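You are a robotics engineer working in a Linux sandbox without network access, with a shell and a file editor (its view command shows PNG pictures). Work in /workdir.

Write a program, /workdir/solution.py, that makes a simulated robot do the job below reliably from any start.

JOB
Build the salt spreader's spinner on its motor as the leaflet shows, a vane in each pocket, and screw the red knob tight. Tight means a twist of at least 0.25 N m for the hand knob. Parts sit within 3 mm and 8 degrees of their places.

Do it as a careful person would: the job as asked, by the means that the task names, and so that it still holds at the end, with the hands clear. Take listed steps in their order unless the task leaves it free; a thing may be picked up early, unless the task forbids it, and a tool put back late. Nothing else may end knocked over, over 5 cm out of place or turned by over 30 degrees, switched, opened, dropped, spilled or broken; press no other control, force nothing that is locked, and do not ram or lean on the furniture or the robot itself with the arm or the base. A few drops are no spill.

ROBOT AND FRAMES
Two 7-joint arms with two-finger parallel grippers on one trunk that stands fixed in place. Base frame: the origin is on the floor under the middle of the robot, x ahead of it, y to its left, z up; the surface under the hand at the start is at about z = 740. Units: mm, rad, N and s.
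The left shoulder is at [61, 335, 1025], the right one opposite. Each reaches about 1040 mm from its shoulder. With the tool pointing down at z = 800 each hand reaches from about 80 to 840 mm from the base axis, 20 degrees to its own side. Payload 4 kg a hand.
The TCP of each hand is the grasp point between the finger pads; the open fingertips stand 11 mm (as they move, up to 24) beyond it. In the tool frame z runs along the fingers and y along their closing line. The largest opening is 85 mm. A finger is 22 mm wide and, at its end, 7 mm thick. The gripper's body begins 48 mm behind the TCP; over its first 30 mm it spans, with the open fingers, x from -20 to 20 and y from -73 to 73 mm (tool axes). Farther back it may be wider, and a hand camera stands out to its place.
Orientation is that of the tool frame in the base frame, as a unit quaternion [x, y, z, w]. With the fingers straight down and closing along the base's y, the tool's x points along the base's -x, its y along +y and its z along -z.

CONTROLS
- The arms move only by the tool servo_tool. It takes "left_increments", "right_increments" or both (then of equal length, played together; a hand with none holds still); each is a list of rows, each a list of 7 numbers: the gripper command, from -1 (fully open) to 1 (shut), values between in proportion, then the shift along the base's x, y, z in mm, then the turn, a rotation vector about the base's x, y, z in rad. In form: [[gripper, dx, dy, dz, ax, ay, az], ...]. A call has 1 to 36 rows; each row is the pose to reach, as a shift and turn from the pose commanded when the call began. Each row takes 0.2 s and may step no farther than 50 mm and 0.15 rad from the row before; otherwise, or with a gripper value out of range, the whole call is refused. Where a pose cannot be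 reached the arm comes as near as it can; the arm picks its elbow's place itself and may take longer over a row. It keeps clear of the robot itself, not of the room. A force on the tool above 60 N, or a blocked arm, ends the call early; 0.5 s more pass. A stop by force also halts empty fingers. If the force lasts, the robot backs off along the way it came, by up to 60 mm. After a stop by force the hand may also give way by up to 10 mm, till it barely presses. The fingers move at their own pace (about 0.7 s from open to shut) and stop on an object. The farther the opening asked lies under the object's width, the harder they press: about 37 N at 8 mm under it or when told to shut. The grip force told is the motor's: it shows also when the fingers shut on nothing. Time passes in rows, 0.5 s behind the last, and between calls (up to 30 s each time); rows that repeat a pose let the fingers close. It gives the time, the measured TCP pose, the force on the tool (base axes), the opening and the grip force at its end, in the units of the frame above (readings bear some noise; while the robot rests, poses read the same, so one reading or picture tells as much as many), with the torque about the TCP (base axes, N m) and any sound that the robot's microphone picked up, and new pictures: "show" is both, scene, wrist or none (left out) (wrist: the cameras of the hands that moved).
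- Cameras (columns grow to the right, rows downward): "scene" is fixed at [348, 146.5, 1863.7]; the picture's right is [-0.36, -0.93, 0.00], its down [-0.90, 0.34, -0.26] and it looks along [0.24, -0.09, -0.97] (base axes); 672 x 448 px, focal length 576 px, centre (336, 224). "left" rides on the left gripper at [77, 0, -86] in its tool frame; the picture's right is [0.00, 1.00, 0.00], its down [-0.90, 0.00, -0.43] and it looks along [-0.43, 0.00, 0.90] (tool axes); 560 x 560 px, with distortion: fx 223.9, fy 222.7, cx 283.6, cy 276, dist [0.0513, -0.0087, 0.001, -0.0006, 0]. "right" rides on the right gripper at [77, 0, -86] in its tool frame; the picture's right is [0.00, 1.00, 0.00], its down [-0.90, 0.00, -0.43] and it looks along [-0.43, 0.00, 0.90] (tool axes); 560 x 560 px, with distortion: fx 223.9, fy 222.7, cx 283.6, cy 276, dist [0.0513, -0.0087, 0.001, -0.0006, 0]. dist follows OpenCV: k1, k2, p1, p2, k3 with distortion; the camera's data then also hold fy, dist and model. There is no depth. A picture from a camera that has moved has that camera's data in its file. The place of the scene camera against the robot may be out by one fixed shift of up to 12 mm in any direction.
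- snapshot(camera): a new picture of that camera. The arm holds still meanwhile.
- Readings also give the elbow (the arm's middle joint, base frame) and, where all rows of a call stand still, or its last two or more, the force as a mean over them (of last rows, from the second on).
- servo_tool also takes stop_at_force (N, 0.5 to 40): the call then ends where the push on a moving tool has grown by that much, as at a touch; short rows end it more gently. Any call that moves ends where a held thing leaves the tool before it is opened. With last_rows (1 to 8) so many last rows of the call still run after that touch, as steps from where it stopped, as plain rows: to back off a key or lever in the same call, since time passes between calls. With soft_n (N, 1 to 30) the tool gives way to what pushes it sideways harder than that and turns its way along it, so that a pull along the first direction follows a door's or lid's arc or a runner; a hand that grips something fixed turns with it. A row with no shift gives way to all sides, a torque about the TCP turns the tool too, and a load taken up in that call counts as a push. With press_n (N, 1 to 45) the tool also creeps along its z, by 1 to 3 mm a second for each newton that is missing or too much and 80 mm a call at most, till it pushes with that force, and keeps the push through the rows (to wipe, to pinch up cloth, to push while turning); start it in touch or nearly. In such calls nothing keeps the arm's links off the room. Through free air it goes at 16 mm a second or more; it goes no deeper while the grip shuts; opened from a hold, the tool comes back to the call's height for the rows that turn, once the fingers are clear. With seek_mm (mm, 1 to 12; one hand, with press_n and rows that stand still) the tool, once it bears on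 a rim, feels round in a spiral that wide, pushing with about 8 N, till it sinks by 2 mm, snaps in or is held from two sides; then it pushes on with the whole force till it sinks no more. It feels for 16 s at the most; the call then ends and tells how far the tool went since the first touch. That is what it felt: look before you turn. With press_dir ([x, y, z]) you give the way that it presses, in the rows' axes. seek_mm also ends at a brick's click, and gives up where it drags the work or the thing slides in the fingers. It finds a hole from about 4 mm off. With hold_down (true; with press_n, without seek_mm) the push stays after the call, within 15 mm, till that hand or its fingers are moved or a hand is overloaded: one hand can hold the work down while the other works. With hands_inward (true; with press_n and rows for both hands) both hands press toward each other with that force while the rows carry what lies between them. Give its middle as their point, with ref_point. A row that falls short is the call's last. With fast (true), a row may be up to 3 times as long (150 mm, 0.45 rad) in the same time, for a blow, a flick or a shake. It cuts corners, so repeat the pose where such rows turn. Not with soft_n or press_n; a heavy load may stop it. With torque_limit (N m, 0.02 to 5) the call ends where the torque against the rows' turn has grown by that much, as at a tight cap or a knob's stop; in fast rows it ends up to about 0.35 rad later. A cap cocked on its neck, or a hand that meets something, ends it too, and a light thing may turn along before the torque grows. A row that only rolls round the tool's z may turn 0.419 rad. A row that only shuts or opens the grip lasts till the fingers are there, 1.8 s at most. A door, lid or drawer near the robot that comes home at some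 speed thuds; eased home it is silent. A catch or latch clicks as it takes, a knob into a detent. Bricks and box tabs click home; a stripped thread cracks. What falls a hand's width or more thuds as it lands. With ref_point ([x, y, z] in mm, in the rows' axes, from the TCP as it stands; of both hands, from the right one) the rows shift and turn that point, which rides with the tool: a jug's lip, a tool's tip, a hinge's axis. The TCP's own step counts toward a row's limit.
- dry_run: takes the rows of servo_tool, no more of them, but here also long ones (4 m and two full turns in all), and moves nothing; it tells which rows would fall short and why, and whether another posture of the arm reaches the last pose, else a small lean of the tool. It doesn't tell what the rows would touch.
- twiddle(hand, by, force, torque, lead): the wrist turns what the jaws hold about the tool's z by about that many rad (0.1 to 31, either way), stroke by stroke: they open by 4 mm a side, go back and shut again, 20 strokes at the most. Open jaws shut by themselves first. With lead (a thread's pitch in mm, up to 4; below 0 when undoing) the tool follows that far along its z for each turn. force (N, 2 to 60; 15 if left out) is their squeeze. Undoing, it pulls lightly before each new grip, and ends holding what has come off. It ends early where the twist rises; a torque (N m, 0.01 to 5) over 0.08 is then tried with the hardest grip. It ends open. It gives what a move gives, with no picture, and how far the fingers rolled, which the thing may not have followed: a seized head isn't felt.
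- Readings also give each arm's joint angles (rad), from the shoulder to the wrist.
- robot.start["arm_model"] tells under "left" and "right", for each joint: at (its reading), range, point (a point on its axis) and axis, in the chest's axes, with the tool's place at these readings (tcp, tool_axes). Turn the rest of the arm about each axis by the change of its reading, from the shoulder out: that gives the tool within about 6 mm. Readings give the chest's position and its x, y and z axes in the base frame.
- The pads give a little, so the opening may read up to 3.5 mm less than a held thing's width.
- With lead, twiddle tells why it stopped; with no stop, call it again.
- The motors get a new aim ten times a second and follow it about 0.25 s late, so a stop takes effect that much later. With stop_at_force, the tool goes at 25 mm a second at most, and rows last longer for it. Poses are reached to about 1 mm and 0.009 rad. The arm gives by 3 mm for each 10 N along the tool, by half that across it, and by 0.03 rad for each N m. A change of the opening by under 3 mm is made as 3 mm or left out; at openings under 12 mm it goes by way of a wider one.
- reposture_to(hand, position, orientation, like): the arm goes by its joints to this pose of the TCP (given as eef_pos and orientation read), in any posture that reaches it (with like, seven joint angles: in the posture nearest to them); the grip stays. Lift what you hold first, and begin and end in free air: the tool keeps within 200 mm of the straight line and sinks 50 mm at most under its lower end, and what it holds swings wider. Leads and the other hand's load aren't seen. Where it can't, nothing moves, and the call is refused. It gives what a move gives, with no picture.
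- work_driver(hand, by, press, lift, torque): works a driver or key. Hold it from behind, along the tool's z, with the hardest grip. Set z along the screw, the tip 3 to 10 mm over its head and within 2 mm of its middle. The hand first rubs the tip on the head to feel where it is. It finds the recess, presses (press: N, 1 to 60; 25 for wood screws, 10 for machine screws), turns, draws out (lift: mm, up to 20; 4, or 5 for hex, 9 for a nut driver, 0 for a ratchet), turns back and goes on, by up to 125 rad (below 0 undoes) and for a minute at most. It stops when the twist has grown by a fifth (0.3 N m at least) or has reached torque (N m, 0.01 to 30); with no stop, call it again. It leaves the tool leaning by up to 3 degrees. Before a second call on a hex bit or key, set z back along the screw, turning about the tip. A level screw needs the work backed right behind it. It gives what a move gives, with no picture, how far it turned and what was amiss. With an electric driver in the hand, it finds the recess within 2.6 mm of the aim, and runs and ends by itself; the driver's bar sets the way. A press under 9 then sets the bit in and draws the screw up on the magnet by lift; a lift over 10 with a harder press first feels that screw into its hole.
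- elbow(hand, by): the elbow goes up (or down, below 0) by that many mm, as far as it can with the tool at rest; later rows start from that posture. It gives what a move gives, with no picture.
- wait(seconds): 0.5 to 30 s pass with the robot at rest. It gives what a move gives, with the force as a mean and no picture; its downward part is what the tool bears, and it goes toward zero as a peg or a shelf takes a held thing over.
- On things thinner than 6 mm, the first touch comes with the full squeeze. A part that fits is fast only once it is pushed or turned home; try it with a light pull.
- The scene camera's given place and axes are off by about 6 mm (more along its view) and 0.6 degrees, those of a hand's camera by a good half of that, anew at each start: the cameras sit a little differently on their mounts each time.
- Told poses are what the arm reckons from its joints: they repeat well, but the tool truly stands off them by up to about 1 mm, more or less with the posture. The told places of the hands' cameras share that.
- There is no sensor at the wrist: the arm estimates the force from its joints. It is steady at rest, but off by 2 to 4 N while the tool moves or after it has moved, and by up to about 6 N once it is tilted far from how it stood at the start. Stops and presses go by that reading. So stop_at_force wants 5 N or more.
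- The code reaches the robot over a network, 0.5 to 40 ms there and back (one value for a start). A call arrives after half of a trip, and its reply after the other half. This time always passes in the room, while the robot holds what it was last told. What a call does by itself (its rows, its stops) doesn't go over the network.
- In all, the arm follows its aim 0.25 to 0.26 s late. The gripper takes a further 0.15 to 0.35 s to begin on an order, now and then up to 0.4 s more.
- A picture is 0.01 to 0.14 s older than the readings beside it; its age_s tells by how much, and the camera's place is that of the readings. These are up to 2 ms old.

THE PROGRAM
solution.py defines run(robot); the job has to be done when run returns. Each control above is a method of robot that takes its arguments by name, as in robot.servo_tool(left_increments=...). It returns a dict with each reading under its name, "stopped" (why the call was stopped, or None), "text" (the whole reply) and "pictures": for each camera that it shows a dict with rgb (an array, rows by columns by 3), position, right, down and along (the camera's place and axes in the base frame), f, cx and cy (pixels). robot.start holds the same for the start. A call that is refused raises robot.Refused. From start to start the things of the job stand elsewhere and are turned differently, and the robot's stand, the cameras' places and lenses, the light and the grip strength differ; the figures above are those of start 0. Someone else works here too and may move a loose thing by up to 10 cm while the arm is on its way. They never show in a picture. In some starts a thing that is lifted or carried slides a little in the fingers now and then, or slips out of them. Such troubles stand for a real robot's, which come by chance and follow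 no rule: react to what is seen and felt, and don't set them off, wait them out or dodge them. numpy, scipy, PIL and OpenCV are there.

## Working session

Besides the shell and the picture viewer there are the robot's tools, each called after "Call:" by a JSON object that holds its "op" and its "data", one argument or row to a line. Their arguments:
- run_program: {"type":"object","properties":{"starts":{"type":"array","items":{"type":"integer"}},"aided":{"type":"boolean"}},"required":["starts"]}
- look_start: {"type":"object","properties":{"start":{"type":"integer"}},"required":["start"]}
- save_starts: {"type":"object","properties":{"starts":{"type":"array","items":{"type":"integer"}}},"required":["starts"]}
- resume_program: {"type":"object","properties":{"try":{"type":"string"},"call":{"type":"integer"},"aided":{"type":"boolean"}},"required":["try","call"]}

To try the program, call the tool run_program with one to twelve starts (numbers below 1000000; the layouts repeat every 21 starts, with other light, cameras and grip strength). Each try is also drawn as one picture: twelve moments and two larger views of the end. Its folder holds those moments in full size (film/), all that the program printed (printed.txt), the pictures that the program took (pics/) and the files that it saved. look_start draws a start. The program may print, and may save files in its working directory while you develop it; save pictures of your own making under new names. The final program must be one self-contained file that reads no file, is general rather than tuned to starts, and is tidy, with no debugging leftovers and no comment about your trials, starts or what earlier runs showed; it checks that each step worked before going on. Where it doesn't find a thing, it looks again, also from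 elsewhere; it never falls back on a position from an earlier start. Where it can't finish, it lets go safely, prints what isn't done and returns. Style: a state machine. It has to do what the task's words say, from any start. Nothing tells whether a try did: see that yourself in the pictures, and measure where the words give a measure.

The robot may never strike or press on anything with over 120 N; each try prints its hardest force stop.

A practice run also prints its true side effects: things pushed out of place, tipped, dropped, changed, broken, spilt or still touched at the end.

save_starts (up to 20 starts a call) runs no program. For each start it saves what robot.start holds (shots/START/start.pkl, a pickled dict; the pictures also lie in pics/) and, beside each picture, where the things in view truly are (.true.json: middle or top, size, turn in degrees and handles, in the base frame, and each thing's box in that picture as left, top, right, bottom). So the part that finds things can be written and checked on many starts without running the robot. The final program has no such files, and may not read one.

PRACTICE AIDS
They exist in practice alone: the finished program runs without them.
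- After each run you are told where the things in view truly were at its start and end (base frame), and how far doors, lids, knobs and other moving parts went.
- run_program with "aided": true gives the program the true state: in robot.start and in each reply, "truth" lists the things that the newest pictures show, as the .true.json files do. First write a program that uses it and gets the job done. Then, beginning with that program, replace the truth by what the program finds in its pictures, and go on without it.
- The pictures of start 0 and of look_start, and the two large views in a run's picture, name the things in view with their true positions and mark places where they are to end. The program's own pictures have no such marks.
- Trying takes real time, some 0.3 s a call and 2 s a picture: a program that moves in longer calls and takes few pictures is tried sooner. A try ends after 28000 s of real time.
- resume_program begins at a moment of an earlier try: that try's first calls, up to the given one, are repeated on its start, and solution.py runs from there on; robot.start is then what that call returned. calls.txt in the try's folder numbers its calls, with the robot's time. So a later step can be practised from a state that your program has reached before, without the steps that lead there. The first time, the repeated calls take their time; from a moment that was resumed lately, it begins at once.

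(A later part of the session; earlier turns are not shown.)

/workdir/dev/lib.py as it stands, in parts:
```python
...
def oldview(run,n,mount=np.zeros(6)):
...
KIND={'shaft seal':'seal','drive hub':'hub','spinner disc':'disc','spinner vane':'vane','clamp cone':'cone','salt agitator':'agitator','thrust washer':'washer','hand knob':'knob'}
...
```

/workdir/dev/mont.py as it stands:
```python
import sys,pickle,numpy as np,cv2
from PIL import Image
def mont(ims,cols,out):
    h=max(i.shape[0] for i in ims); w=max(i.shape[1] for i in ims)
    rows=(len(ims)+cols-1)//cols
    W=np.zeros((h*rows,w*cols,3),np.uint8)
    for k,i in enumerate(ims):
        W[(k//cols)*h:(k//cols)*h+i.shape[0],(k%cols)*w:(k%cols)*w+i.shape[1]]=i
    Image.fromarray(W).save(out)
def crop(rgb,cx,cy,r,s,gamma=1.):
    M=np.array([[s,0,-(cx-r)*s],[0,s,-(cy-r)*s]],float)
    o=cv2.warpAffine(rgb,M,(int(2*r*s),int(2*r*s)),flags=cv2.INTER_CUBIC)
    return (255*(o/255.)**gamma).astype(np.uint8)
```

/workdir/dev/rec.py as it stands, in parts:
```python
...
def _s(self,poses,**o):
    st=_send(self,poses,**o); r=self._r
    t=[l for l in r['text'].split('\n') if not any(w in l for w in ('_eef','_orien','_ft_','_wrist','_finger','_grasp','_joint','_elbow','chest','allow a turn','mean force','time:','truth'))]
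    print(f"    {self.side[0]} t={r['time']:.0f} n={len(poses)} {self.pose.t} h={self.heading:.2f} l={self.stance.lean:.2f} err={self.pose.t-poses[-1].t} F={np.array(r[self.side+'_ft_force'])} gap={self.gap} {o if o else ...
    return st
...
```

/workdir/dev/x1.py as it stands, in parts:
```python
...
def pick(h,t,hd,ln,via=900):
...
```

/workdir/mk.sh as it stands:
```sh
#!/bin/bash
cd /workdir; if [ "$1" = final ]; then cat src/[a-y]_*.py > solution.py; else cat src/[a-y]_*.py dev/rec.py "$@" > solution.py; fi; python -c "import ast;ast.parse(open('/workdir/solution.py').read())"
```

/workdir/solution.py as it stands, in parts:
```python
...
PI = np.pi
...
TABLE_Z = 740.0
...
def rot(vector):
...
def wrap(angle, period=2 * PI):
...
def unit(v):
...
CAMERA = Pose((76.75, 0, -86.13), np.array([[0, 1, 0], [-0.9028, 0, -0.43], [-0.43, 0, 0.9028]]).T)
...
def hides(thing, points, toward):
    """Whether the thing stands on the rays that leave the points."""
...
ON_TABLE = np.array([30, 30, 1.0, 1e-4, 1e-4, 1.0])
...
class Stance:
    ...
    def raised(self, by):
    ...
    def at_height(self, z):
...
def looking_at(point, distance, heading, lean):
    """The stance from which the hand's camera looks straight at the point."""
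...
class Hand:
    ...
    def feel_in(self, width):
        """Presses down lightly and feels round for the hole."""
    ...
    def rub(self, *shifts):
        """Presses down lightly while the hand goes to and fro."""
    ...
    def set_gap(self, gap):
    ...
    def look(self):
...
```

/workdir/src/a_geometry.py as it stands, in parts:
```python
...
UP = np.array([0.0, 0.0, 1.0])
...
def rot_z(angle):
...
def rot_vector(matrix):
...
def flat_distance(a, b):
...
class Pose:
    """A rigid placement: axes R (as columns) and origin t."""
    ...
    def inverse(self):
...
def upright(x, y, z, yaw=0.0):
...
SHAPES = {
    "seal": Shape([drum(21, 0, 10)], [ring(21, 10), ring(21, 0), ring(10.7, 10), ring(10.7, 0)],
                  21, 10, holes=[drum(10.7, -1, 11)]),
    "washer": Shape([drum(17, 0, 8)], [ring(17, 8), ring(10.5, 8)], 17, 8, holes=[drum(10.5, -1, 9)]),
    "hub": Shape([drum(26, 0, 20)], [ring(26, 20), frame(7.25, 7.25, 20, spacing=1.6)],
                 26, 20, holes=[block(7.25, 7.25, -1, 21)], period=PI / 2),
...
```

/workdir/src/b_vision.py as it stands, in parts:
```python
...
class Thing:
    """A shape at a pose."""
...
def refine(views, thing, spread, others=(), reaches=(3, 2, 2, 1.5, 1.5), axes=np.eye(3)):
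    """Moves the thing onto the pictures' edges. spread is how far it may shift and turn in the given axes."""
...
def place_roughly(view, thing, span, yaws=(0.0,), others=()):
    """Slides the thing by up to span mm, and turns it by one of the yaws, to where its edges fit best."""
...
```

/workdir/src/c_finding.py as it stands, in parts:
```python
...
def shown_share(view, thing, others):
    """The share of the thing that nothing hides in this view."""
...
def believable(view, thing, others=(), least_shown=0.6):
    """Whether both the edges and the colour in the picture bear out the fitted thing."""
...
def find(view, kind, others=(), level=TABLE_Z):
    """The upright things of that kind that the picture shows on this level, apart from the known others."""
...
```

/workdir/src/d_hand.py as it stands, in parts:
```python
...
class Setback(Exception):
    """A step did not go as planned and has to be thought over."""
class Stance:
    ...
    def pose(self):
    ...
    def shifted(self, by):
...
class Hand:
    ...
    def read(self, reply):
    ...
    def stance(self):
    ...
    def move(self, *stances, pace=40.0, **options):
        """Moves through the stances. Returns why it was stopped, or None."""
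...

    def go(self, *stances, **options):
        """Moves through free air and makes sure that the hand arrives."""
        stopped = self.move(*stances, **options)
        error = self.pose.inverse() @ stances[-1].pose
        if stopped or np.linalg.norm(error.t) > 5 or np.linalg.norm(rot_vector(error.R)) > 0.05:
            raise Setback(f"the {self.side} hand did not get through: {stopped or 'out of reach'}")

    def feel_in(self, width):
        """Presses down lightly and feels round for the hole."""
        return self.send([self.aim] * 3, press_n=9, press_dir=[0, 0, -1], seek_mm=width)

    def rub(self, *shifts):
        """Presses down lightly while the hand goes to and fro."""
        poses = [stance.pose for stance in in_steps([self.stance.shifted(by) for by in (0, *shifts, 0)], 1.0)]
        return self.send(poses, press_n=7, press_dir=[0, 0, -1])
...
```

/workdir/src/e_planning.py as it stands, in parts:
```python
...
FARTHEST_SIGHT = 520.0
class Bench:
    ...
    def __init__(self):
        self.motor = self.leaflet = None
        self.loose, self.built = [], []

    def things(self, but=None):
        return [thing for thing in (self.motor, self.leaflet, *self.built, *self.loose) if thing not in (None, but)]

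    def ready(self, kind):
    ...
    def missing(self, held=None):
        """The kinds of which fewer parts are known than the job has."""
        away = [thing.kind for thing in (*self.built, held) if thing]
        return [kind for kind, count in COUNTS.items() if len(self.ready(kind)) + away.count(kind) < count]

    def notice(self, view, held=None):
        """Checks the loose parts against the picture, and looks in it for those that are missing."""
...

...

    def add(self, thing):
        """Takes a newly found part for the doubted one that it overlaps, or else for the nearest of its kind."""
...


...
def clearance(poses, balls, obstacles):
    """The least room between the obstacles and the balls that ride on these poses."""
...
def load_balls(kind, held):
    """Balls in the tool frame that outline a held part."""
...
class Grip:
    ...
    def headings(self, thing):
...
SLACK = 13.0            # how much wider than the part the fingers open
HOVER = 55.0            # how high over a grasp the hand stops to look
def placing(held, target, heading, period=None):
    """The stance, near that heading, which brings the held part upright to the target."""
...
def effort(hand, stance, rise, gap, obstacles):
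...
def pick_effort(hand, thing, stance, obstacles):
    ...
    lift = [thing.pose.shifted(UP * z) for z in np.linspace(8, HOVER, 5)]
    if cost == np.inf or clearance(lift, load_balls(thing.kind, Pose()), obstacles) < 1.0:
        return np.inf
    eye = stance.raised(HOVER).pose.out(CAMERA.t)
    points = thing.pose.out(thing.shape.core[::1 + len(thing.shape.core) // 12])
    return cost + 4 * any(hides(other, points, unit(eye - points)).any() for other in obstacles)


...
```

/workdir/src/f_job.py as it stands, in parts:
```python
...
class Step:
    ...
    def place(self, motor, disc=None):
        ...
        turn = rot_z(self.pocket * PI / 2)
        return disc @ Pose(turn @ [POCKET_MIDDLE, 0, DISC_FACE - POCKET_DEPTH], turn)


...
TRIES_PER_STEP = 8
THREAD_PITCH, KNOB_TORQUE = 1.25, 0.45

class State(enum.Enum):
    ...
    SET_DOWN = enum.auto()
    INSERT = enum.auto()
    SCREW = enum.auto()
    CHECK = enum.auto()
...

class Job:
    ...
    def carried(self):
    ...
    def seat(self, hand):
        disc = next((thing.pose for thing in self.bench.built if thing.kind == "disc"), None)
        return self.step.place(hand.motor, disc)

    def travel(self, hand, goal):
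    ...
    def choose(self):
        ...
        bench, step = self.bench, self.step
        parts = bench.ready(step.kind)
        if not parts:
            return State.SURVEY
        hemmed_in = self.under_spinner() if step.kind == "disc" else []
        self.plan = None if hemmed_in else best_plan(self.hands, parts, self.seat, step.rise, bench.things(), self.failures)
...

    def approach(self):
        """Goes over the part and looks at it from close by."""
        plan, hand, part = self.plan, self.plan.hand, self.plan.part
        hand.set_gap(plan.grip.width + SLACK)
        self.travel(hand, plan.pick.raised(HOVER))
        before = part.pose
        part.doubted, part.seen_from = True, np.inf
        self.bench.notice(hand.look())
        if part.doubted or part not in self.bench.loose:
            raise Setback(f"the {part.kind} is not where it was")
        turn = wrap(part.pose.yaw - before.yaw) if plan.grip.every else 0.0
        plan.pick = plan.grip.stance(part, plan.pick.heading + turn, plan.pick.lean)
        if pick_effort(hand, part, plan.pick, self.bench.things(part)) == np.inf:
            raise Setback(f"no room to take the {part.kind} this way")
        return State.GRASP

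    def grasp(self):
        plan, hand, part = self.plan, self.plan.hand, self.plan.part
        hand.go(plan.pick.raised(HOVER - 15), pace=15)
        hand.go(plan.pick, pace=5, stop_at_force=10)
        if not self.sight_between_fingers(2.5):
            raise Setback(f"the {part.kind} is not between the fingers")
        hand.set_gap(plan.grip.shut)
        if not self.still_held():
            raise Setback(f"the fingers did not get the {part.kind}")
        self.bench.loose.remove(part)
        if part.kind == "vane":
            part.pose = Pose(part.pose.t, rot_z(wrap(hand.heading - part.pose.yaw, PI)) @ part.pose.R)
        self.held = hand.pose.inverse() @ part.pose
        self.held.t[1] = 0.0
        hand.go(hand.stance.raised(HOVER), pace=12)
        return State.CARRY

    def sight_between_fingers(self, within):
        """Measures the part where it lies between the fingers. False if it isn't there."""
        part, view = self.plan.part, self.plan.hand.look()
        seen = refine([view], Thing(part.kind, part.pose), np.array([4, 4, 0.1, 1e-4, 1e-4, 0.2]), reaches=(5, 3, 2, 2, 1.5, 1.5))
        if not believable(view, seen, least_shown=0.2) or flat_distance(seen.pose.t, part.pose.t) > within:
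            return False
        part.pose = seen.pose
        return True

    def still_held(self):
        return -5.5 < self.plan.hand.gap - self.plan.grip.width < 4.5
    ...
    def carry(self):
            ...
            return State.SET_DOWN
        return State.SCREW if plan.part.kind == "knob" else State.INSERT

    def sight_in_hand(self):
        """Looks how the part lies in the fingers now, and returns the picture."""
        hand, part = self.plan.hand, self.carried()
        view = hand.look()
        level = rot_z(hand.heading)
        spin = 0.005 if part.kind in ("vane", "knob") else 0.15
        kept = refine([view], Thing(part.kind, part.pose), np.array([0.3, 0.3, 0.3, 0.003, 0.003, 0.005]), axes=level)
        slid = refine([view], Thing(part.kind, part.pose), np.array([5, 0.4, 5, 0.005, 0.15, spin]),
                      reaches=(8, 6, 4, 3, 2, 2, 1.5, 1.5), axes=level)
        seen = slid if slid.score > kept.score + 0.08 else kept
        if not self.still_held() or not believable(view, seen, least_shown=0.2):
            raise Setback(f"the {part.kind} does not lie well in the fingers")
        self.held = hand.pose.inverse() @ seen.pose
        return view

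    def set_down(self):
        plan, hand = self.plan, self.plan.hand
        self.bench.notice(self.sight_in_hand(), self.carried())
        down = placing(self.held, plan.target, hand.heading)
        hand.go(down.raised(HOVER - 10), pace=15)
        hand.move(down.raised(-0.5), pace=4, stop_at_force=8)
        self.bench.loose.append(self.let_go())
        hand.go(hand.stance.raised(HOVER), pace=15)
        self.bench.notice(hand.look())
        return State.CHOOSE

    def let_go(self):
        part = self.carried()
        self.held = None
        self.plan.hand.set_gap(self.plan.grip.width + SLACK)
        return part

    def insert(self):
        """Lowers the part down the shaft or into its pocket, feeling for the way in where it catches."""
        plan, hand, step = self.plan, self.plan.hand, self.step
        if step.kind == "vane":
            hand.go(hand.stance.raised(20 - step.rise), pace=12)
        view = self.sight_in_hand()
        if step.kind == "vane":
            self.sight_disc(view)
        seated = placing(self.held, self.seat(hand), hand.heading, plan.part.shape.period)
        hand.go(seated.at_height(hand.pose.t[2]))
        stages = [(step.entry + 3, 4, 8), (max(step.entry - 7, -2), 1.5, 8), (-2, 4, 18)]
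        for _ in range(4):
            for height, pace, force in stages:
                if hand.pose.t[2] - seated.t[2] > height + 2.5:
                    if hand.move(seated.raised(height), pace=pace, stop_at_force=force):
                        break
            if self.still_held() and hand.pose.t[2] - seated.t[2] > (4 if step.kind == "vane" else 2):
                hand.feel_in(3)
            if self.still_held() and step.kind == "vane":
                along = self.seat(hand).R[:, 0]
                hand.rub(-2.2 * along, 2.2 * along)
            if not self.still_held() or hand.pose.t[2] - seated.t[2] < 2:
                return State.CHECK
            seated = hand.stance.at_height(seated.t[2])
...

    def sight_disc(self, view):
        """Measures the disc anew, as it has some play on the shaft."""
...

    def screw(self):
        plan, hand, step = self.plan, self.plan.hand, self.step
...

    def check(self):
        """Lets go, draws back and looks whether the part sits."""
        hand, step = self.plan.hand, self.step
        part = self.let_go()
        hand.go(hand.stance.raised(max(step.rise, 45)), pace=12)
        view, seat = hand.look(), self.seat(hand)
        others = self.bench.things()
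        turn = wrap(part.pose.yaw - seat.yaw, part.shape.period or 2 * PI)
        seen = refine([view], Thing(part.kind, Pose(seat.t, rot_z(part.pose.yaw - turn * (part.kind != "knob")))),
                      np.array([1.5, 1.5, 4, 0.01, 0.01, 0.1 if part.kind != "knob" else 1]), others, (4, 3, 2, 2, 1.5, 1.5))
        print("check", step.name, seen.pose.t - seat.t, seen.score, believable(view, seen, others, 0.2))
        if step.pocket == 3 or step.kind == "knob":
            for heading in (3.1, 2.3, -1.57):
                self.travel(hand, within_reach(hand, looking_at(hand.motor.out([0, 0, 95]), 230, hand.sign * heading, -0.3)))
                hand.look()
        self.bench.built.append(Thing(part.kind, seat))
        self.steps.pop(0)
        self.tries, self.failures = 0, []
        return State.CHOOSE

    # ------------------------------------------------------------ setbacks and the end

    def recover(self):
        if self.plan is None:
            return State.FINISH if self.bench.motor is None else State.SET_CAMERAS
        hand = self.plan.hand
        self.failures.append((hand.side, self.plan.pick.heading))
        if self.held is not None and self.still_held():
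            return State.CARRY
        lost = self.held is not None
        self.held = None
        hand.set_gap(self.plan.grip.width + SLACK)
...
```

```bash
cd /workdir; sed -n 218,240p runs/009_start0/printed.txt | cut -c1-260;  sed -n 258,270p runs/009_start0/printed.txt | cut -c1-260; grep -v "^    [lr] t=" runs/009_start0/printed.txt | sed -n 60,140p | cut -c1-200
```

```text
    l t=221 n=10 [654.1   1.4 947.3] h=-0.28 l=0.48 err=[-0.2  0.2 -0.3] F=[-0.2 -0.1 -2.8] gap=49.3  
    look 40 true [660.0, -1.0, 827.0] yaw 0.0 tilt 0 | mine [659.56  -0.55 827.57] 90.0 tilt 0.2
check disc [ 0.15 -0.29  0.52] 0.9338842975206612 True
CHOOSE [vane 1]
  plan right vane [ 556.41 -252.94  749.36] h=0.78 l=0.2 cost=1.8 aside=False
APPROACH [vane 1]
    l t=225 n=19 [ 370.   400.  1010.3] h=-2.40 l=0.11 err=[0.  0.  0.3] F=[-0.3  0.8 -0.4] gap=49.3  
    r t=229 n=15 [ 554.  -255.2  840.5] h=0.78 l=0.20 err=[ 0.13  0.22 -0.88] F=[-1.3 -1.5 -1.5] gap=24.8  
    look 41 true [557.0, -253.0, 754.0] yaw 44.0 tilt 0 | mine [ 556.5  -252.89  763.36] -135.6 tilt 0.4
GRASP [vane 1]
    r t=230 n=2 [ 554.8 -255.1  825.8] h=0.78 l=0.20 err=[ 0.52 -0.01 -0.58] F=[-1.6  0.5  1.3] gap=24.8  
    r t=232 n=9 [ 554.3 -254.9  786. ] h=0.78 l=0.20 err=[ 0.02  0.19 -0.38] F=[-1.8 -1.3  1.2] gap=24.8 {'stop_at_force': 10} 
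    look 42 true [557.0, -253.0, 754.0] yaw 44.0 tilt 0 | mine [ 556.91 -252.57  763.36] -135.6 tilt 0.4
    r t=234 n=2 [ 554.3 -254.9  786.1] h=0.78 l=0.20 err=[ 0.02  0.19 -0.28] F=[-1.9 -1.1  1.4] gap=11.9  
    r t=236 n=6 [ 554.5 -255.1  841.3] h=0.78 l=0.20 err=[ 0.2 -0.2  0.2] F=[-2.2 -1.1 -0.3] gap=11.9  
CARRY [vane 1]
    r t=241 n=24 [711.6  -0.7 894.1] h=-0.00 l=0.21 err=[-0.08 -0.36 -0.86] F=[-1.3 -0.8 -0.7] gap=11.9  
INSERT [vane 1]
    r t=242 n=3 [712.1  -0.8 873.6] h=-0.00 l=0.21 err=[ 0.5 -0.1 -0.5] F=[-1.6  0.2  0.3] gap=11.9  
    look 43 true [715.0, -1.0, 842.0] yaw 0.0 tilt 1 | mine [716.11  -0.76 850.86] 179.9 tilt 0.2
    r t=243 n=2 [712.5  -0.1 872.9] h=-0.00 l=0.21 err=[-0.04  0.11 -0.7 ] F=[-2.3  0.  -0.7] gap=11.9  
    r t=244 n=4 [712.4  -0.4 864.1] h=-0.00 l=0.21 err=[-0.14 -0.19 -0.54] F=[ 0.1 -2.5 -0.1] gap=11.9 {'stop_at_force': 8} 
    r t=246 n=8 [712.6  -0.2 864. ] h=-0.00 l=0.21 err=[0.06 0.01 9.36] F=[-0.5 -3.   0. ] gap=11.9 {'stop_at_force': 8} stopped in row 6 (right hand): the force on the tool changed by as much as was asked; the commanded pose now lies on the row's line, as far
    r t=338 n=2 [711.8   2.8 889.8] h=-0.01 l=0.21 err=[ 0.21  2.71 -5.26] F=[-1.6 -0.8 -0.1] gap=11.9  
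CARRY: the right hand did not get through: out of reach
RECOVER [vane 1]
CARRY [vane 1]
    r t=339 n=2 [711.7   2.9 889.7] h=-0.01 l=0.21 err=[ 0.11  2.81 -5.36] F=[-1.8 -1.  -0.3] gap=11.9  
CARRY: the right hand did not get through: out of reach
RECOVER [vane 1]
CARRY [vane 1]
    r t=340 n=2 [711.8   0.3 895.6] h=-0.00 l=0.21 err=[0.21 0.21 0.54] F=[-1.6 -0.5 -1.4] gap=11.9  
INSERT [vane 1]
    r t=341 n=3 [712.3   0.3 875.5] h=-0.00 l=0.21 err=[ 0.5  0.  -0.1] F=[-0.5 -3.2  0.9] gap=11.9  
    look 44 true [714.0, 0.0, 845.0] yaw 0.0 tilt 4 | mine [716.36  -0.22 852.65] 180.0 tilt 0.2
    r t=342 n=2 [712.4   0.2 876. ] h=-0.00 l=0.21 err=[ 0.19 -0.33  0.5 ] F=[-0.5 -3.4  0.9] gap=11.9  
    look 19 true [444.0, -86.0, 750.0] yaw -117.0 tilt 0 | mine [444.28 -86.56 750.  ] 63.2 tilt 0.0
CARRY [hub]
INSERT [hub]
    look 20 true [660.0, -1.0, 922.0] yaw 90.0 tilt 0 | mine [658.82  -0.37 921.39] -90.1 tilt 0.4
CHECK [hub]
    look 21 true [660.0, -1.0, 805.0] yaw 90.0 tilt 0 | mine [659.41  -0.15 804.47] -90.1 tilt 0.2
check hub [-0.07 -0.43  0.99] 1.0 True
CHOOSE [disc]
  plan right agitator [628.29 -91.72 740.  ] h=1.42 l=0.3 cost=2.2 aside=[ 620. -330.  740.]
APPROACH [disc]
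    look 22 true [629.0, -92.0, 749.0] yaw -54.0 tilt 0 | mine [628.29 -91.72 749.  ] 36.4 tilt 0.0
GRASP [disc]
    look 23 true [629.0, -92.0, 749.0] yaw -54.0 tilt 0 | mine [628.21 -93.08 749.  ] 36.4 tilt 0.0
CARRY [disc]
SET_DOWN [disc]
    look 24 true [620.0, -330.0, 803.0] yaw -90.0 tilt 0 | mine [ 619.41 -330.13  803.34] -0.5 tilt 0.3
SET_DOWN: the agitator does not lie well in the fingers
RECOVER [disc]
CARRY [disc]
SET_DOWN [disc]
    look 25 true [620.0, -330.0, 803.0] yaw -90.0 tilt 0 | mine [ 619.36 -329.95  803.23] -0.4 tilt 0.4
SET_DOWN: the agitator does not lie well in the fingers
RECOVER [disc]
CARRY [disc]
SET_DOWN [disc]
    look 26 true [620.0, -330.0, 803.0] yaw -90.0 tilt 0 | mine [ 619.39 -329.89  803.25] -0.4 tilt 0.3
SET_DOWN: the agitator does not lie well in the fingers
RECOVER [disc]
CARRY [disc]
SET_DOWN [disc]
    look 27 true [620.0, -330.0, 803.0] yaw -90.0 tilt 0 | mine [ 619.39 -329.89  803.25] -0.4 tilt 0.3
SET_DOWN: the agitator does not lie well in the fingers
RECOVER [disc]
CARRY [disc]
SET_DOWN [disc]
    look 28 true [620.0, -330.0, 803.0] yaw -90.0 tilt 0 | mine [ 619.39 -329.89  803.25] -0.4 tilt 0.3
SET_DOWN: the agitator does not lie well in the fingers
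RECOVER [disc]
CARRY [disc]
SET_DOWN [disc]
    look 29 true [620.0, -330.0, 803.0] yaw -90.0 tilt 0 | mine [ 619.39 -329.89  803.25] -0.4 tilt 0.3
SET_DOWN: the agitator does not lie well in the fingers
RECOVER [disc]
CARRY [disc]
SET_DOWN [disc]
    look 30 true [620.0, -330.0, 803.0] yaw -90.0 tilt 0 | mine [ 619.39 -329.89  803.25] -0.4 tilt 0.3
SET_DOWN: the agitator does not lie well in the fingers
RECOVER [disc]
CARRY [disc]
SET_DOWN [disc]
    look 31 true [620.0, -330.0, 803.0] yaw -90.0 tilt 0 | mine [ 619.39 -329.89  803.25] -0.4 tilt 0.3
    look 32 true [620.0, -330.0, 749.0] yaw -90.0 tilt 0 | mine [ 619.76 -330.18  749.18] -0.4 tilt 0.3
CHOOSE [disc]
  plan right vane [ 728.75 -108.97  740.  ] h=0.48 l=0.3 cost=0.9 aside=[ 560. -250.  740.]
APPROACH [disc]
    look 33 true [722.0, -110.0, 754.0] yaw 28.0 tilt 0 | mine [ 728.75 -108.97  754.  ] -152.2 tilt 0.0
GRASP [disc]
    look 34 true [722.0, -110.0, 754.0] yaw 28.0 tilt 0 | mine [ 725.37 -107.77  754.  ] -152.2 tilt 0.0
CARRY [disc]
SET_DOWN [disc]
    look 35 true [557.0, -253.0, 808.0] yaw 45.0 tilt 0 | mine [ 559.23 -250.29  808.68] -135.3 tilt 0.5
    look 36 true [557.0, -253.0, 754.0] yaw 44.0 tilt 0 | mine [ 558.89 -250.46  763.36] -135.7 tilt 0.4
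CHOOSE [disc]
  plan left disc [618.86 302.2  740.  ] h=-1.05 l=0.47 cost=0.0 aside=False
APPROACH [disc]
    look 37 true [619.0, 302.0, 752.0] yaw -44.0 tilt 0 | mine [618.86 302.2  752.  ] 46.3 tilt 0.0
GRASP [disc]
    look 38 true [619.0, 302.0, 752.0] yaw -44.0 tilt 0 | mine [618.99 302.19 752.  ] 46.1 tilt 0.0
CARRY [disc]
INSERT [disc]
    look 39 true [660.0, -1.0, 924.0] yaw 0.0 tilt 0 | mine [659.29  -0.8  924.64] 89.8 tilt 0.4
CHECK [disc]
    look 40 true [660.0, -1.0, 827.0] yaw 0.0 tilt 0 | mine [659.56  -0.55 827.57] 90.0 tilt 0.2
check disc [ 0.15 -0.29  0.52] 0.9338842975206612 True
CHOOSE [vane 1]
  plan right vane [ 556.41 -252.94  749.36] h=0.78 l=0.2 cost=1.8 aside=False
APPROACH [vane 1]
    look 41 true [557.0, -253.0, 754.0] yaw 44.0 tilt 0 | mine [ 556.5  -252.89  763.36] -135.6 tilt 0.4
GRASP [vane 1]
    look 42 true [557.0, -253.0, 754.0] yaw 44.0 tilt 0 | mine [ 556.91 -252.57  763.36] -135.6 tilt 0.4
CARRY [vane 1]
```

```bash
cd /workdir; python - <<'E'
import re
p='src/d_hand.py'; s=open(p).read()
old=s[s.index("    def go(self"):s.index("    def feel_in")]
new='''    def go(self, *stances, **options):
        """Moves through free air and makes sure that the hand arrives."""
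        stopped = self.move(*stances, **options)
        if not stopped and self.misses(stances[-1], 1.7):
            self.aim = self.pose        # pressing leaves the arm's aim off its place
            stopped = self.move(stances[-1], **options)
        if stopped or self.misses(stances[-1], 5):
            raise Setback(f"the {self.side} hand did not get through: {stopped or 'out of reach'}")

    def misses(self, stance, by):
        error = self.pose.inverse() @ stance.pose
        return max(np.linalg.norm(error.t), 100 * np.linalg.norm(rot_vector(error.R))) > by

'''
s=s.replace(old,new); open(p,'w').write(s)
E
cat > dev/t14.py <<'E'
from lib import *
def best_fit(v,kind,pose,spread,level,span=0,zs=(0,)):
    out=[]
    for z in zs:
        t=Thing(kind,pose.shifted(UP*z))
        if span: place_roughly(v,t,span)
        out.append(refine([v],t,spread,reaches=(3,2,2,1.5,1.5),axes=level))
    return out
for run in ['008_start13','009_start0','009_start1','009_start2']:
    seen=set()
    for f in sorted(glob.glob(f'/workdir/runs/{run}/v_*.pkl')):
        n=f[-7:-4]; v=oldview(run,n,None); r=v.rec
        if r['held'] is None or r['state'] not in('insert','set_down','screw'): continue
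        kind,t,R=r['held']; pose=v.tool@Pose(t,R)
        T=min([x for x in r['truth'] if KIND.get(x['name'])==kind],key=lambda x:flat_distance(x['centre'],pose.t))
        key=(kind,round(T['centre'][0]/20),round(T['centre'][1]/20))
        if key in seen: continue
        seen.add(key)
        c=v.tool.R[:,1]; level=rot_z(np.arctan2(c[0],-c[1]))
        true=np.array(T['centre'],float)
        spin=0.005 if kind in('vane','knob') else .15
        p0=upright(*true[:2],true[2]-SHAPES[kind].height/2,pose.yaw)
        s=f"{run} {n} {kind:8s} tilt {T['tilt']} "
        for d in ([0,0,0],[0,0,5],[4,0,3],[-4,0,3]):
            fits=best_fit(v,kind,p0.shifted(level@np.array(d)),np.array([4,.4,1.5,.005,.02,spin]),level,6,(0,-4))
            b=max(fits,key=lambda t:t.score)
            s+=f" | {level.T@(b.middle-true)} {np.degrees(b.pose.tilt):.0f} {b.score:.2f}"
        print(s)
E
cd dev; python t14.py
```

```text
008_start13 015 seal     tilt 0  | [-0.54  0.17 -1.34] 1 0.86 | [-0.53  0.16 -1.26] 1 0.85 | [-0.51  0.16 -1.12] 0 0.85 | [-0.55  0.18 -1.44] 1 0.85
008_start13 020 hub      tilt 0  | [-1.06  0.11 -0.22] 0 0.98 | [-1.01  0.12 -0.05] 1 0.98 | [-1.02  0.1  -0.09] 1 0.98 | [-1.02  0.12 -0.1 ] 1 0.98
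008_start13 025 disc     tilt 0  | [-0.86  0.95  0.27] 0 0.97 | [-0.85  0.95  0.34] 0 0.97 | [-0.86  0.95  0.3 ] 0 0.97 | [-0.86  0.96  0.31] 0 0.97
008_start13 030 vane     tilt 1  | [0.4  0.93 1.39] 2 0.77 | [1.44 0.79 7.32] 1 0.89 | [0.29 1.05 1.16] 2 0.82 | [0.52 1.2  1.64] 2 0.82
008_start13 036 vane     tilt 0  | [ 0.2  -0.89 -0.76] 2 0.79 | [ 0.76 -0.89  1.32] 1 0.85 | [ 1.29 -0.43  2.43] 2 0.76 | [ 0.6  -0.84  1.01] 1 0.81
008_start13 041 vane     tilt 1  | [-0.05 -1.35  1.14] 1 0.80 | [-0.02 -1.34  1.24] 1 0.80 | [-0.07 -1.35  1.07] 1 0.80 | [-0.07 -1.35  1.06] 1 0.80
008_start13 051 vane     tilt 0  | [-0.74 -0.96 -0.56] 1 0.88 | [ 1.06 -0.95  2.08] 1 0.94 | [ 1.12 -0.88  2.26] 1 0.94 | [ 1.12 -0.95  2.26] 1 0.94
008_start13 056 cone     tilt 0  | [-0.74 -0.42  1.66] 0 0.87 | [-0.74 -0.43  1.66] 0 0.88 | [-0.71 -0.43  1.71] 0 0.87 | [-0.72 -0.42  1.71] 0 0.87
009_start0 014 seal     tilt 0  | [-0.69  0.86 -2.99] 2 0.89 | [-0.53  0.79 -2.08] 2 0.89 | [-0.57  0.82 -2.45] 2 0.88 | [-0.57  0.78 -2.43] 2 0.90
009_start0 020 hub      tilt 0  | [-1.32  0.44 -1.32] 1 0.93 | [-1.15  0.41 -0.85] 1 0.92 | [-1.24  0.44 -1.11] 1 0.94 | [-1.23  0.42 -1.06] 1 0.93
009_start0 024 agitator tilt 0  | [-0.43  0.5   0.41] 2 0.67 | [-0.16  0.49  1.23] 2 0.67 | [-0.31  0.51  0.78] 2 0.67 | [-0.34  0.5   0.73] 2 0.67
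009_start0 035 vane     tilt 0  | [-1.15  0.43 -0.04] 0 0.97 | [-1.01  0.37  0.64] 0 0.97 | [-1.08  0.46  0.28] 0 0.97 | [-1.07  0.42  0.32] 0 0.97
009_start0 039 disc     tilt 0  | [-1.    0.01  0.55] 0 0.97 | [-1.    0.    0.59] 0 0.96 | [-0.99  0.01  0.57] 0 0.96 | [-0.99  0.01  0.58] 0 0.97
009_start0 043 vane     tilt 1  | [-1.18 -0.37 -2.05] 1 0.88 | [-0.3  -0.21  2.44] 0 0.92 | [ 2.   -0.14  6.05] 3 0.87 | [-0.22 -0.21  2.72] 0 0.90
009_start0 048 vane     tilt 22  | [-1.6   0.4   0.63] 0 0.85 | [-0.62  0.39  4.1 ] 0 0.91 | [10.29  0.14  2.12] 1 0.91 | [-0.73  0.33  3.87] 0 0.91
009_start1 013 seal     tilt 3  | [-1.1  -0.69 -1.74] 3 0.91 | [-1.15 -0.73 -1.84] 3 0.92 | [-1.14 -0.73 -1.98] 3 0.91 | [-1.17 -0.7  -2.03] 3 0.92
009_start1 017 hub      tilt 0  | [-1.01 -0.48 -0.41] 0 0.98 | [-1.   -0.49 -0.38] 0 0.98 | [-0.95 -0.48 -0.26] 1 0.98 | [-0.94 -0.47 -0.25] 1 0.98
009_start1 021 disc     tilt 0  | [-0.69 -0.26  0.78] 0 0.99 | [-0.69 -0.25  0.83] 0 0.99 | [-0.69 -0.25  0.84] 0 0.99 | [-0.69 -0.25  0.82] 0 0.99
009_start1 025 vane     tilt 0  | [-1.61 -0.76 -1.47] 0 0.83 | [-0.22 -0.49  5.32] 2 0.87 | [-0.27 -0.49  5.16] 2 0.85 | [-0.27 -0.48  5.18] 2 0.87
009_start2 014 seal     tilt 0  | [-0.98  0.23 -1.92] 2 0.89 | [-0.89  0.22 -1.55] 1 0.86 | [-0.88  0.2  -1.41] 1 0.88 | [-0.94  0.24 -1.73] 2 0.88
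009_start2 018 hub      tilt 0  | [-1.33  0.17 -0.57] 0 0.96 | [-0.72  0.42  1.13] 2 0.88 | [-1.34  0.18 -0.63] 0 0.94 | [-1.34  0.18 -0.64] 0 0.94
009_start2 022 knob     tilt 0  | [-0.14 -0.38  1.78] 0 0.84 | [-0.14 -0.39  1.79] 0 0.85 | [-0.13 -0.39  1.83] 0 0.84 | [-0.11 -0.39  1.84] 0 0.84
009_start2 026 vane     tilt 0  | [-1.01 -0.37  0.83] 1 0.98 | [-1.   -0.37  0.88] 1 0.98 | [-0.96 -0.33  1.08] 1 0.98 | [-0.96 -0.37  1.08] 1 0.98
009_start2 030 vane     tilt 0  | [-0.87  0.34  0.74] 1 0.98 | [-0.8   0.31  1.05] 1 0.98 | [-0.77  0.35  1.21] 1 0.98 | [-0.77  0.31  1.22] 1 0.98
009_start2 037 disc     tilt 0  | [-0.84 -0.47  1.21] 0 0.96 | [-0.83 -0.46  1.27] 0 0.96 | [-0.83 -0.47  1.24] 0 0.96 | [-0.83 -0.47  1.23] 0 0.96
009_start2 041 vane     tilt 0  | [-0.97 -0.47  0.91] 1 0.81 | [-0.94 -0.47  0.98] 1 0.81 | [-1.   -0.48  0.82] 1 0.81 | [-0.99 -0.47  0.84] 1 0.81
```

```bash
cd /workdir; python - <<'E'
p='src/f_job.py'; s=open(p).read()
def swap(a,b,new):
    global s
    i=s.index(a); j=s.index(b,i); s=s[:i]+new+s[j:]
s=s.replace("""    INSERT = enum.auto()
""","""    SLIDE_ON = enum.auto()
    SEAT_VANE = enum.auto()
""")
s=s.replace("""        disc = next((thing.pose for thing in self.bench.built if thing.kind == "disc"), None)
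        return self.step.place(hand.motor, disc)
""","""        return self.step.place(hand.motor, self.bench.built.get("disc"))
""")
s=s.replace("return disc @ Pose(","return disc.pose @ Pose(")
s=s.replace("""        parts = bench.ready(step.kind)
        if not parts:
""","""        parts = bench.ready(step.kind)
        parts = [part for part in parts if part.pose.t[2] > TABLE_Z + 20] or parts
        if not parts:
""")
swap("    def approach(self):","    def still_held",'''    def approach(self):
        """Goes over the part and looks at it from close by."""
        plan, hand, part = self.plan, self.plan.hand, self.plan.part
        hand.set_gap(plan.grip.width + SLACK)
        self.travel(hand, plan.pick.raised(HOVER))
        self.bench.notice(hand.look(), wanted=part)
        if part.doubted or part not in self.bench.loose:
            print(f"The {part.kind} is not where it was.")
            self.tries += 0.5
            return State.CHOOSE
        self.aim_at_part()
        return State.GRASP

    def aim_at_part(self):
        plan, part = self.plan, self.plan.part
        heading = min(plan.grip.headings(part), key=lambda h: abs(h - plan.pick.heading))
        plan.pick = plan.grip.stance(part, heading, plan.pick.lean)
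        if pick_effort(plan.hand, part, plan.pick, self.bench.things(part)) == np.inf:
            raise Setback(f"no room to take the {part.kind} this way")

    def grasp(self):
        plan, hand, part = self.plan, self.plan.hand, self.plan.part
        hand.go(plan.pick.raised(HOVER - 15), pace=15)
        hand.go(plan.pick, pace=5, stop_at_force=10)
        view = hand.look()
        seen = place_roughly(view, Thing(part.kind, part.pose), 5)
        if not believable(view, refine([view], seen, BETWEEN_FINGERS), least_shown=0.2):
            raise Setback(f"the {part.kind} is not between the fingers")
        part.pose = seen.pose
        self.aim_at_part()
        if hand.misses(plan.pick, 1.7):
            hand.go(plan.pick, pace=2)
        hand.set_gap(plan.grip.shut)
        if not self.still_held():
            raise Setback(f"the fingers did not get the {part.kind}")
        self.bench.loose.remove(part)
        if part.kind == "vane":
            part.pose = Pose(part.pose.t, rot_z(wrap(hand.heading - part.pose.yaw, PI)) @ part.pose.R)
        self.held = hand.pose.inverse() @ part.pose
        self.held.t[1] = 0.0
        hand.go(hand.stance.raised(HOVER), pace=12)
        return State.CARRY

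''')
s=s.replace("""        return State.SCREW if plan.part.kind == "knob" else State.INSERT
""","""        return {"knob": State.SCREW, "vane": State.SEAT_VANE}.get(plan.part.kind, State.SLIDE_ON)
""")
swap("    def sight_in_hand","    def set_down",'''    def sight_in_hand(self):
        """Looks how the part lies in the fingers now, and returns the picture."""
        hand, part = self.plan.hand, self.carried()
        view, level = hand.look(), rot_z(hand.heading)
        spin = 0.005 if part.kind in ("vane", "knob") else 0.15
        sink = 0.2 if part.kind == "vane" else 1.5      # the pocket's edges below it mislead about a vane's height
        kept = refine([view], Thing(part.kind, part.pose), np.array([0.3, 0.3, 0.2, 0.003, 0.003, 0.005]), axes=level)
        slid = place_roughly(view, Thing(part.kind, part.pose), 6)
        refine([view], slid, np.array([4, 0.4, sink, 0.003, 0.005, spin]), reaches=(4, 3, 2, 2, 1.5, 1.5), axes=level)
        seen = slid if slid.score > kept.score + 0.06 else kept
        if not self.still_held():
            raise Setback(f"the {part.kind} has slipped out")
        if seen.score < 0.45:
            raise Setback(f"the {part.kind} does not lie well in the fingers")
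        self.held = hand.pose.inverse() @ seen.pose
        return view

''')
swap("    def set_down","    def sight_disc",'''    def set_down(self):
        plan, hand = self.plan, self.plan.hand
        self.bench.notice(self.sight_in_hand(), self.carried())
        down = placing(self.held, plan.target, hand.heading)
        hand.go(down.raised(HOVER - 10), pace=15)
        hand.move(down.raised(-0.5), pace=4, stop_at_force=8)
        part = self.let_go()
        part.pose, part.seen_from = upright(*part.pose.t[:2], TABLE_Z, part.pose.yaw), np.inf
        self.bench.loose.append(part)
        hand.go(hand.stance.raised(HOVER), pace=15)
        self.bench.notice(hand.look(), wanted=part)
        return State.CHOOSE

    def let_go(self):
        part = self.carried()
        self.held = None
        self.plan.hand.set_gap(self.plan.grip.width + SLACK)
        return part

    def line_up(self):
        """Brings the part right over its seat. Returns the stance in which it sits."""
        hand = self.plan.hand
        seated = placing(self.held, self.seat(hand), hand.heading, self.plan.part.shape.period)
        hand.go(seated.at_height(hand.pose.t[2]))
        return seated

    def lower(self, seated):
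        """Lowers the part till it bears, slowly where its fit begins. Returns how much too high it stands."""
        hand, entry = self.plan.hand, self.step.entry
        for height, pace, force in ((entry + 5, 4, 8), (max(entry - 7, -2), 1.5, 8), (-2, 4, 14)):
            if hand.pose.t[2] - seated.t[2] > height + 2.5:
                if hand.move(seated.raised(height), pace=pace, stop_at_force=force):
                    break
        if not self.still_held():
            raise Setback(f"the {self.step.kind} has slipped out")
        return hand.pose.t[2] - seated.t[2]

    def slide_on(self):
        """Lowers the part down the shaft, feeling for the way in where it catches."""
        hand, step = self.plan.hand, self.step
        self.sight_in_hand()
        seated = self.line_up()
        for _ in range(2):
            if self.lower(seated) < np.clip(step.entry - 12, 2.5, 7):
                return State.CHECK
            hand.feel_in(3)
            seated = hand.stance.at_height(seated.t[2])
        if self.lower(seated) < max(step.entry - 10, 9):
            return State.CHECK
        raise Setback(f"the {step.kind} does not go on")

    def seat_vane(self):
        """Lowers the vane into its pocket and rubs it lengthwise, so that both its ends drop in."""
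        hand = self.plan.hand
        hand.go(hand.stance.raised(22 - self.step.rise), pace=12)
        self.sight_disc(self.sight_in_hand())
        if self.lower(self.line_up()) > 4:
            hand.feel_in(3)
        along = self.seat(hand).R[:, 0]
        hand.rub(-2.2 * along, 2.2 * along)
        return State.CHECK

''')
swap("    def sight_disc","    def screw",'''    def sight_disc(self, *views):
        """Measures the disc anew, as it has some play on the shaft."""
        disc = self.bench.built["disc"]
        others = [*self.bench.things(disc), *filter(None, [self.carried()])]
        spread = np.array([2, 2, 1, 0.005, 0.005, 0.08])
        seen = refine(views, Thing("disc", disc.pose), spread, others, (6, 4, 3, 2, 1.5, 1.5))
        if seen.score < 0.6:
            raise Setback("the disc does not show")
        disc.pose = upright(*seen.pose.t, seen.pose.yaw)

''')
swap("    def check(self):","    # ------------------------------------------------------------ setbacks",'''    def check(self):
        """Lets go, draws back and looks from above and from the side whether the part sits."""
        hand, step, bench = self.plan.hand, self.step, self.bench
        part = self.let_go()
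        bench.loose.append(part)
        hand.go(hand.stance.raised(max(step.rise, 45)), pace=12)
        views = [hand.look()]
        self.travel(hand, side_view(hand, part, bench.things()))
        views.append(hand.look())
        if step.kind == "vane":
            self.sight_disc(*views)
        seat = self.seat(hand)
        sight_on_seat(views, part, seat, bench.things(part))
        ends = [[0, 0, 0]] if step.pocket is None else [[x, 0, 0] for x in (-34, 34)]
        error = part.pose.out(ends) - seat.out(ends)
        print("check", step.name, error.ravel(), part.score, [believable(v, part, bench.things(part), 0.2) for v in views])
        if part.score < 0.55 or np.abs(error).max() > 2.8:
            raise Setback(f"the {step.kind} does not sit")
        bench.loose.remove(part)
        bench.built[step.name] = part
        self.steps.pop(0)
        self.tries, self.failures = 0, []
        return State.CHOOSE

''')
s=s.replace("""        if self.held is not None and self.still_held():
            return State.CARRY
""","""        if self.held is not None and self.still_held():
            hand.move(hand.stance.raised(max(self.plan.target.t[2] + self.step.rise - self.carried().pose.t[2], 0)), pace=8)
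            return State.CARRY
""")
s=s.replace("""THREAD_PITCH, KNOB""","""BETWEEN_FINGERS = np.array([4, 4, 0.1, 1e-4, 1e-4, 0.2])
THREAD_PITCH, KNOB""")
open(p,'w').write(s)

p='src/e_planning.py'; s=open(p).read()
s=s.replace("self.loose, self.built = [], []","self.loose, self.built = [], {}")
s=s.replace("""        return [thing for thing in (self.motor, self.leaflet, *self.built, *self.loose) if thing not in (None, but)]
""","""        every = (self.motor, self.leaflet, *self.built.values(), *self.loose)
        return [thing for thing in every if thing not in (None, but)]
""")
s=s.replace("(*self.built, held)","(*self.built.values(), held)")
swap("    def notice(self","    def add(self",'''    def notice(self, view, held=None, wanted=None):
        """Checks the loose parts against the picture, and looks in it for those that are missing."""
        for thing in list(self.loose):
            self.check(view, thing, [*self.things(thing), *filter(None, [held])], thing is wanted)
        for kind in self.missing(held):
            sure = [thing for thing in (*self.things(), held) if thing and not thing.doubted]
            for thing in find(view, kind, sure):
                thing.seen_from = np.linalg.norm(thing.pose.t - view.camera.t)
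                if thing.seen_from < FARTHEST_SIGHT:
                    self.add(thing)

    def check(self, view, thing, others, wanted):
        """Measures a known part anew, or doubts it if the picture should show it and does not."""
        distance = np.linalg.norm(thing.pose.t - view.camera.t)
        share = shown_share(view, thing, others)[0]
        if not wanted and (distance > FARTHEST_SIGHT or share < 0.6):
            return
        seen = place_roughly(view, Thing(thing.kind, thing.pose), 9, others=others)
        refine([view], seen, ON_TABLE, others, (4, 3, 2, 2, 1.5, 1.5))
        if believable(view, seen, others, 0.3):
            if distance < thing.seen_from + 60 or flat_distance(seen.pose.t, thing.pose.t) > 4:
                thing.pose = Pose([*seen.pose.t[:2], thing.pose.t[2]], seen.pose.R)
                thing.score, thing.seen_from = seen.score, distance
            thing.doubted = False
        elif wanted or share > 0.85:
            thing.doubted = True

''')
s=s.replace("""    if cost == np.inf or clearance(lift, load_balls(thing.kind, Pose()), obstacles) < 1.0:
""","""    apart = [other for other in obstacles if flat_distance(other.pose.t, thing.pose.t) > 8]
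    if cost == np.inf or clearance(lift, load_balls(thing.kind, Pose()), apart) < 1.0:
""")
s+='''

def side_view(hand, part, obstacles):
    """A stance from which the camera sees the part's flank."""
    def cost(stance):
        across = abs(np.cos(stance.heading - part.pose.yaw)) if part.kind == "vane" else 0.0
        hidden = hidden_share(stance.pose.out(CAMERA.t), part, obstacles)
        return effort(hand, stance, 0, hand.gap, obstacles) + 6 * across + 8 * hidden + abs(stance.heading - hand.heading)

    return min((looking_at(part.middle, distance, hand.sign * turn, -0.3)
                for turn in np.arange(-6, 13) * PI / 12 for distance in (190, 230)), key=cost)
'''
s=s.replace("""    eye = stance.raised(HOVER).pose.out(CAMERA.t)
    points = thing.pose.out(thing.shape.core[::1 + len(thing.shape.core) // 12])
    return cost + 4 * any(hides(other, points, unit(eye - points)).any() for other in obstacles)
""","""    return cost + 4 * (hidden_share(stance.raised(HOVER).pose.out(CAMERA.t), thing, apart) > 0)


def hidden_share(eye, thing, others):
    points = thing.pose.out(thing.shape.core[::1 + len(thing.shape.core) // 12])
    hidden = [hides(other, points, unit(eye - points)) for other in others if other is not thing]
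    return np.any(hidden, axis=0).mean()
""")
open(p,'w').write(s)

p='src/c_finding.py'; s=open(p).read()
s+='''

def sight_on_seat(views, part, seat, others):
    """Measures a part that was let go at its seat, where it may also have caught higher up."""
    level = rot_z(seat.yaw)
    start = Pose(seat.t, rot_z(seat.yaw if part.kind != "knob" else part.pose.yaw))
    if part.kind == "vane":
        spread = np.array([2, 1, 3, 0.01, 0.08, 0.02])
        guesses = [start @ Pose((0, 0, z), rot([0, tip, 0])) for z, tip in ((0, 0), (3, 0.09), (3, -0.09), (6, 0))]
    else:
        spread = np.array([1, 1, 4, 0.02, 0.02, 0.05])
        turns = np.arange(0, PI / 3, 0.17) if part.kind == "knob" else [0]
        guesses = [start @ upright(0, 0, z, turn) for z in (0, 5, part.pose.t[2] - seat.t[2]) for turn in turns]
    fits = [refine(views, Thing(part.kind, guess), spread, others, axes=level) for guess in guesses]
    best = max(fits, key=lambda fit: fit.score)
    part.pose, part.score = best.pose, best.score
'''
open(p,'w').write(s)
p='dev/rec.py'; s=open(p).read()
s=s.replace("' '.join(t)[:230]","' '.join(t)[:150]")
open(p,'w').write(s)
E
./mk.sh; cd dev; cat tplan.py; python -m pyflakes ../solution.py 2>&1 | head
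```

```text
from lib import *
class FR:
    def __init__(s,n): s.start=pickle.load(open(f'/workdir/shots/{n}/start.pkl','rb'))
LEAF={0:(824,285,-2),1:(812,201,-4),2:(802,308,0),3:(805,143,-1),4:(810,261,1),5:(813,268,-1),6:(805,304,-2),7:(812,266,-1),8:(808,289,2),9:(800,178,-5),10:(804,207,3),11:(809,280,0),12:(806,201,4),13:(804,200,1),14:(802,271,-1),15:(802,127,4),16:(815,224,1),17:(816,264,-2),18:(802,190,2),19:(814,212,-1)}
def sim(s,verbose=True):
    J=Job(FR(s)); T=truth(s); J.bench.motor=T[-1]; J.bench.loose=T[:-1]; x,y,a=LEAF[s]; J.bench.leaflet=Thing('leaflet',upright(x,y,740,np.radians(a)))
    if len(T)!=12: print(s,'only',len(T))
    def at(h,st): h.pose=st.pose; h.heading=st.heading
    for h in J.hands: h.motor=T[-1].pose; at(h,PARKED[h.side])
    out=[]; t0=time.time()
    while J.steps:
        if not J.bench.ready(J.step.kind): J.steps.pop(0); continue
        r=J.choose()
        if r is not State.APPROACH: out.append(f'FAIL {J.step.name}'); break
        p=J.plan; h=p.hand; h.gap=p.grip.width+SLACK
        w1=route(h,p.pick.raised(HOVER),hand_balls(h.gap),J.bench.things(),T[-1].pose.t); at(h,p.pick.raised(HOVER))
        J.bench.loose.remove(p.part); held=p.pick.pose.inverse()@p.part.pose
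        rise=HOVER if p.aside else J.step.rise
        c,st=best_placing(h,p.part.kind,held,p.target,rise,J.bench.things(),p.aside)
        room=clearance([st.pose],hand_balls(h.gap),J.bench.things()); room0=clearance([p.pick.pose],hand_balls(h.gap),J.bench.things())
        w2=route(h,st.raised(rise),np.vstack([hand_balls(p.grip.width),load_balls(p.part.kind,held)]),J.bench.things(),T[-1].pose.t,True); at(h,st.raised(rise))
        p.part.pose=st.pose@held
        out.append(f'{p.part.kind[:4]}{"*" if p.aside else ""} {h.side[0]} {p.pick.heading:.1f}>{st.heading:.1f} l{p.pick.lean} c{p.cost:.0f} r{room0:.0f}/{room:.0f} w{len(w1)}{len(w2)}')
        if p.aside: J.bench.loose.append(p.part)
        else: J.bench.built.append(Thing(p.part.kind,p.target)); J.steps.pop(0)
    print(s,f'{time.time()-t0:.0f}s',' | '.join(out))
if __name__=='__main__':
  for s in (map(int,sys.argv[1:]) if sys.argv[1:] else range(20)): sim(s)
python3.13: No module named pyflakes
```

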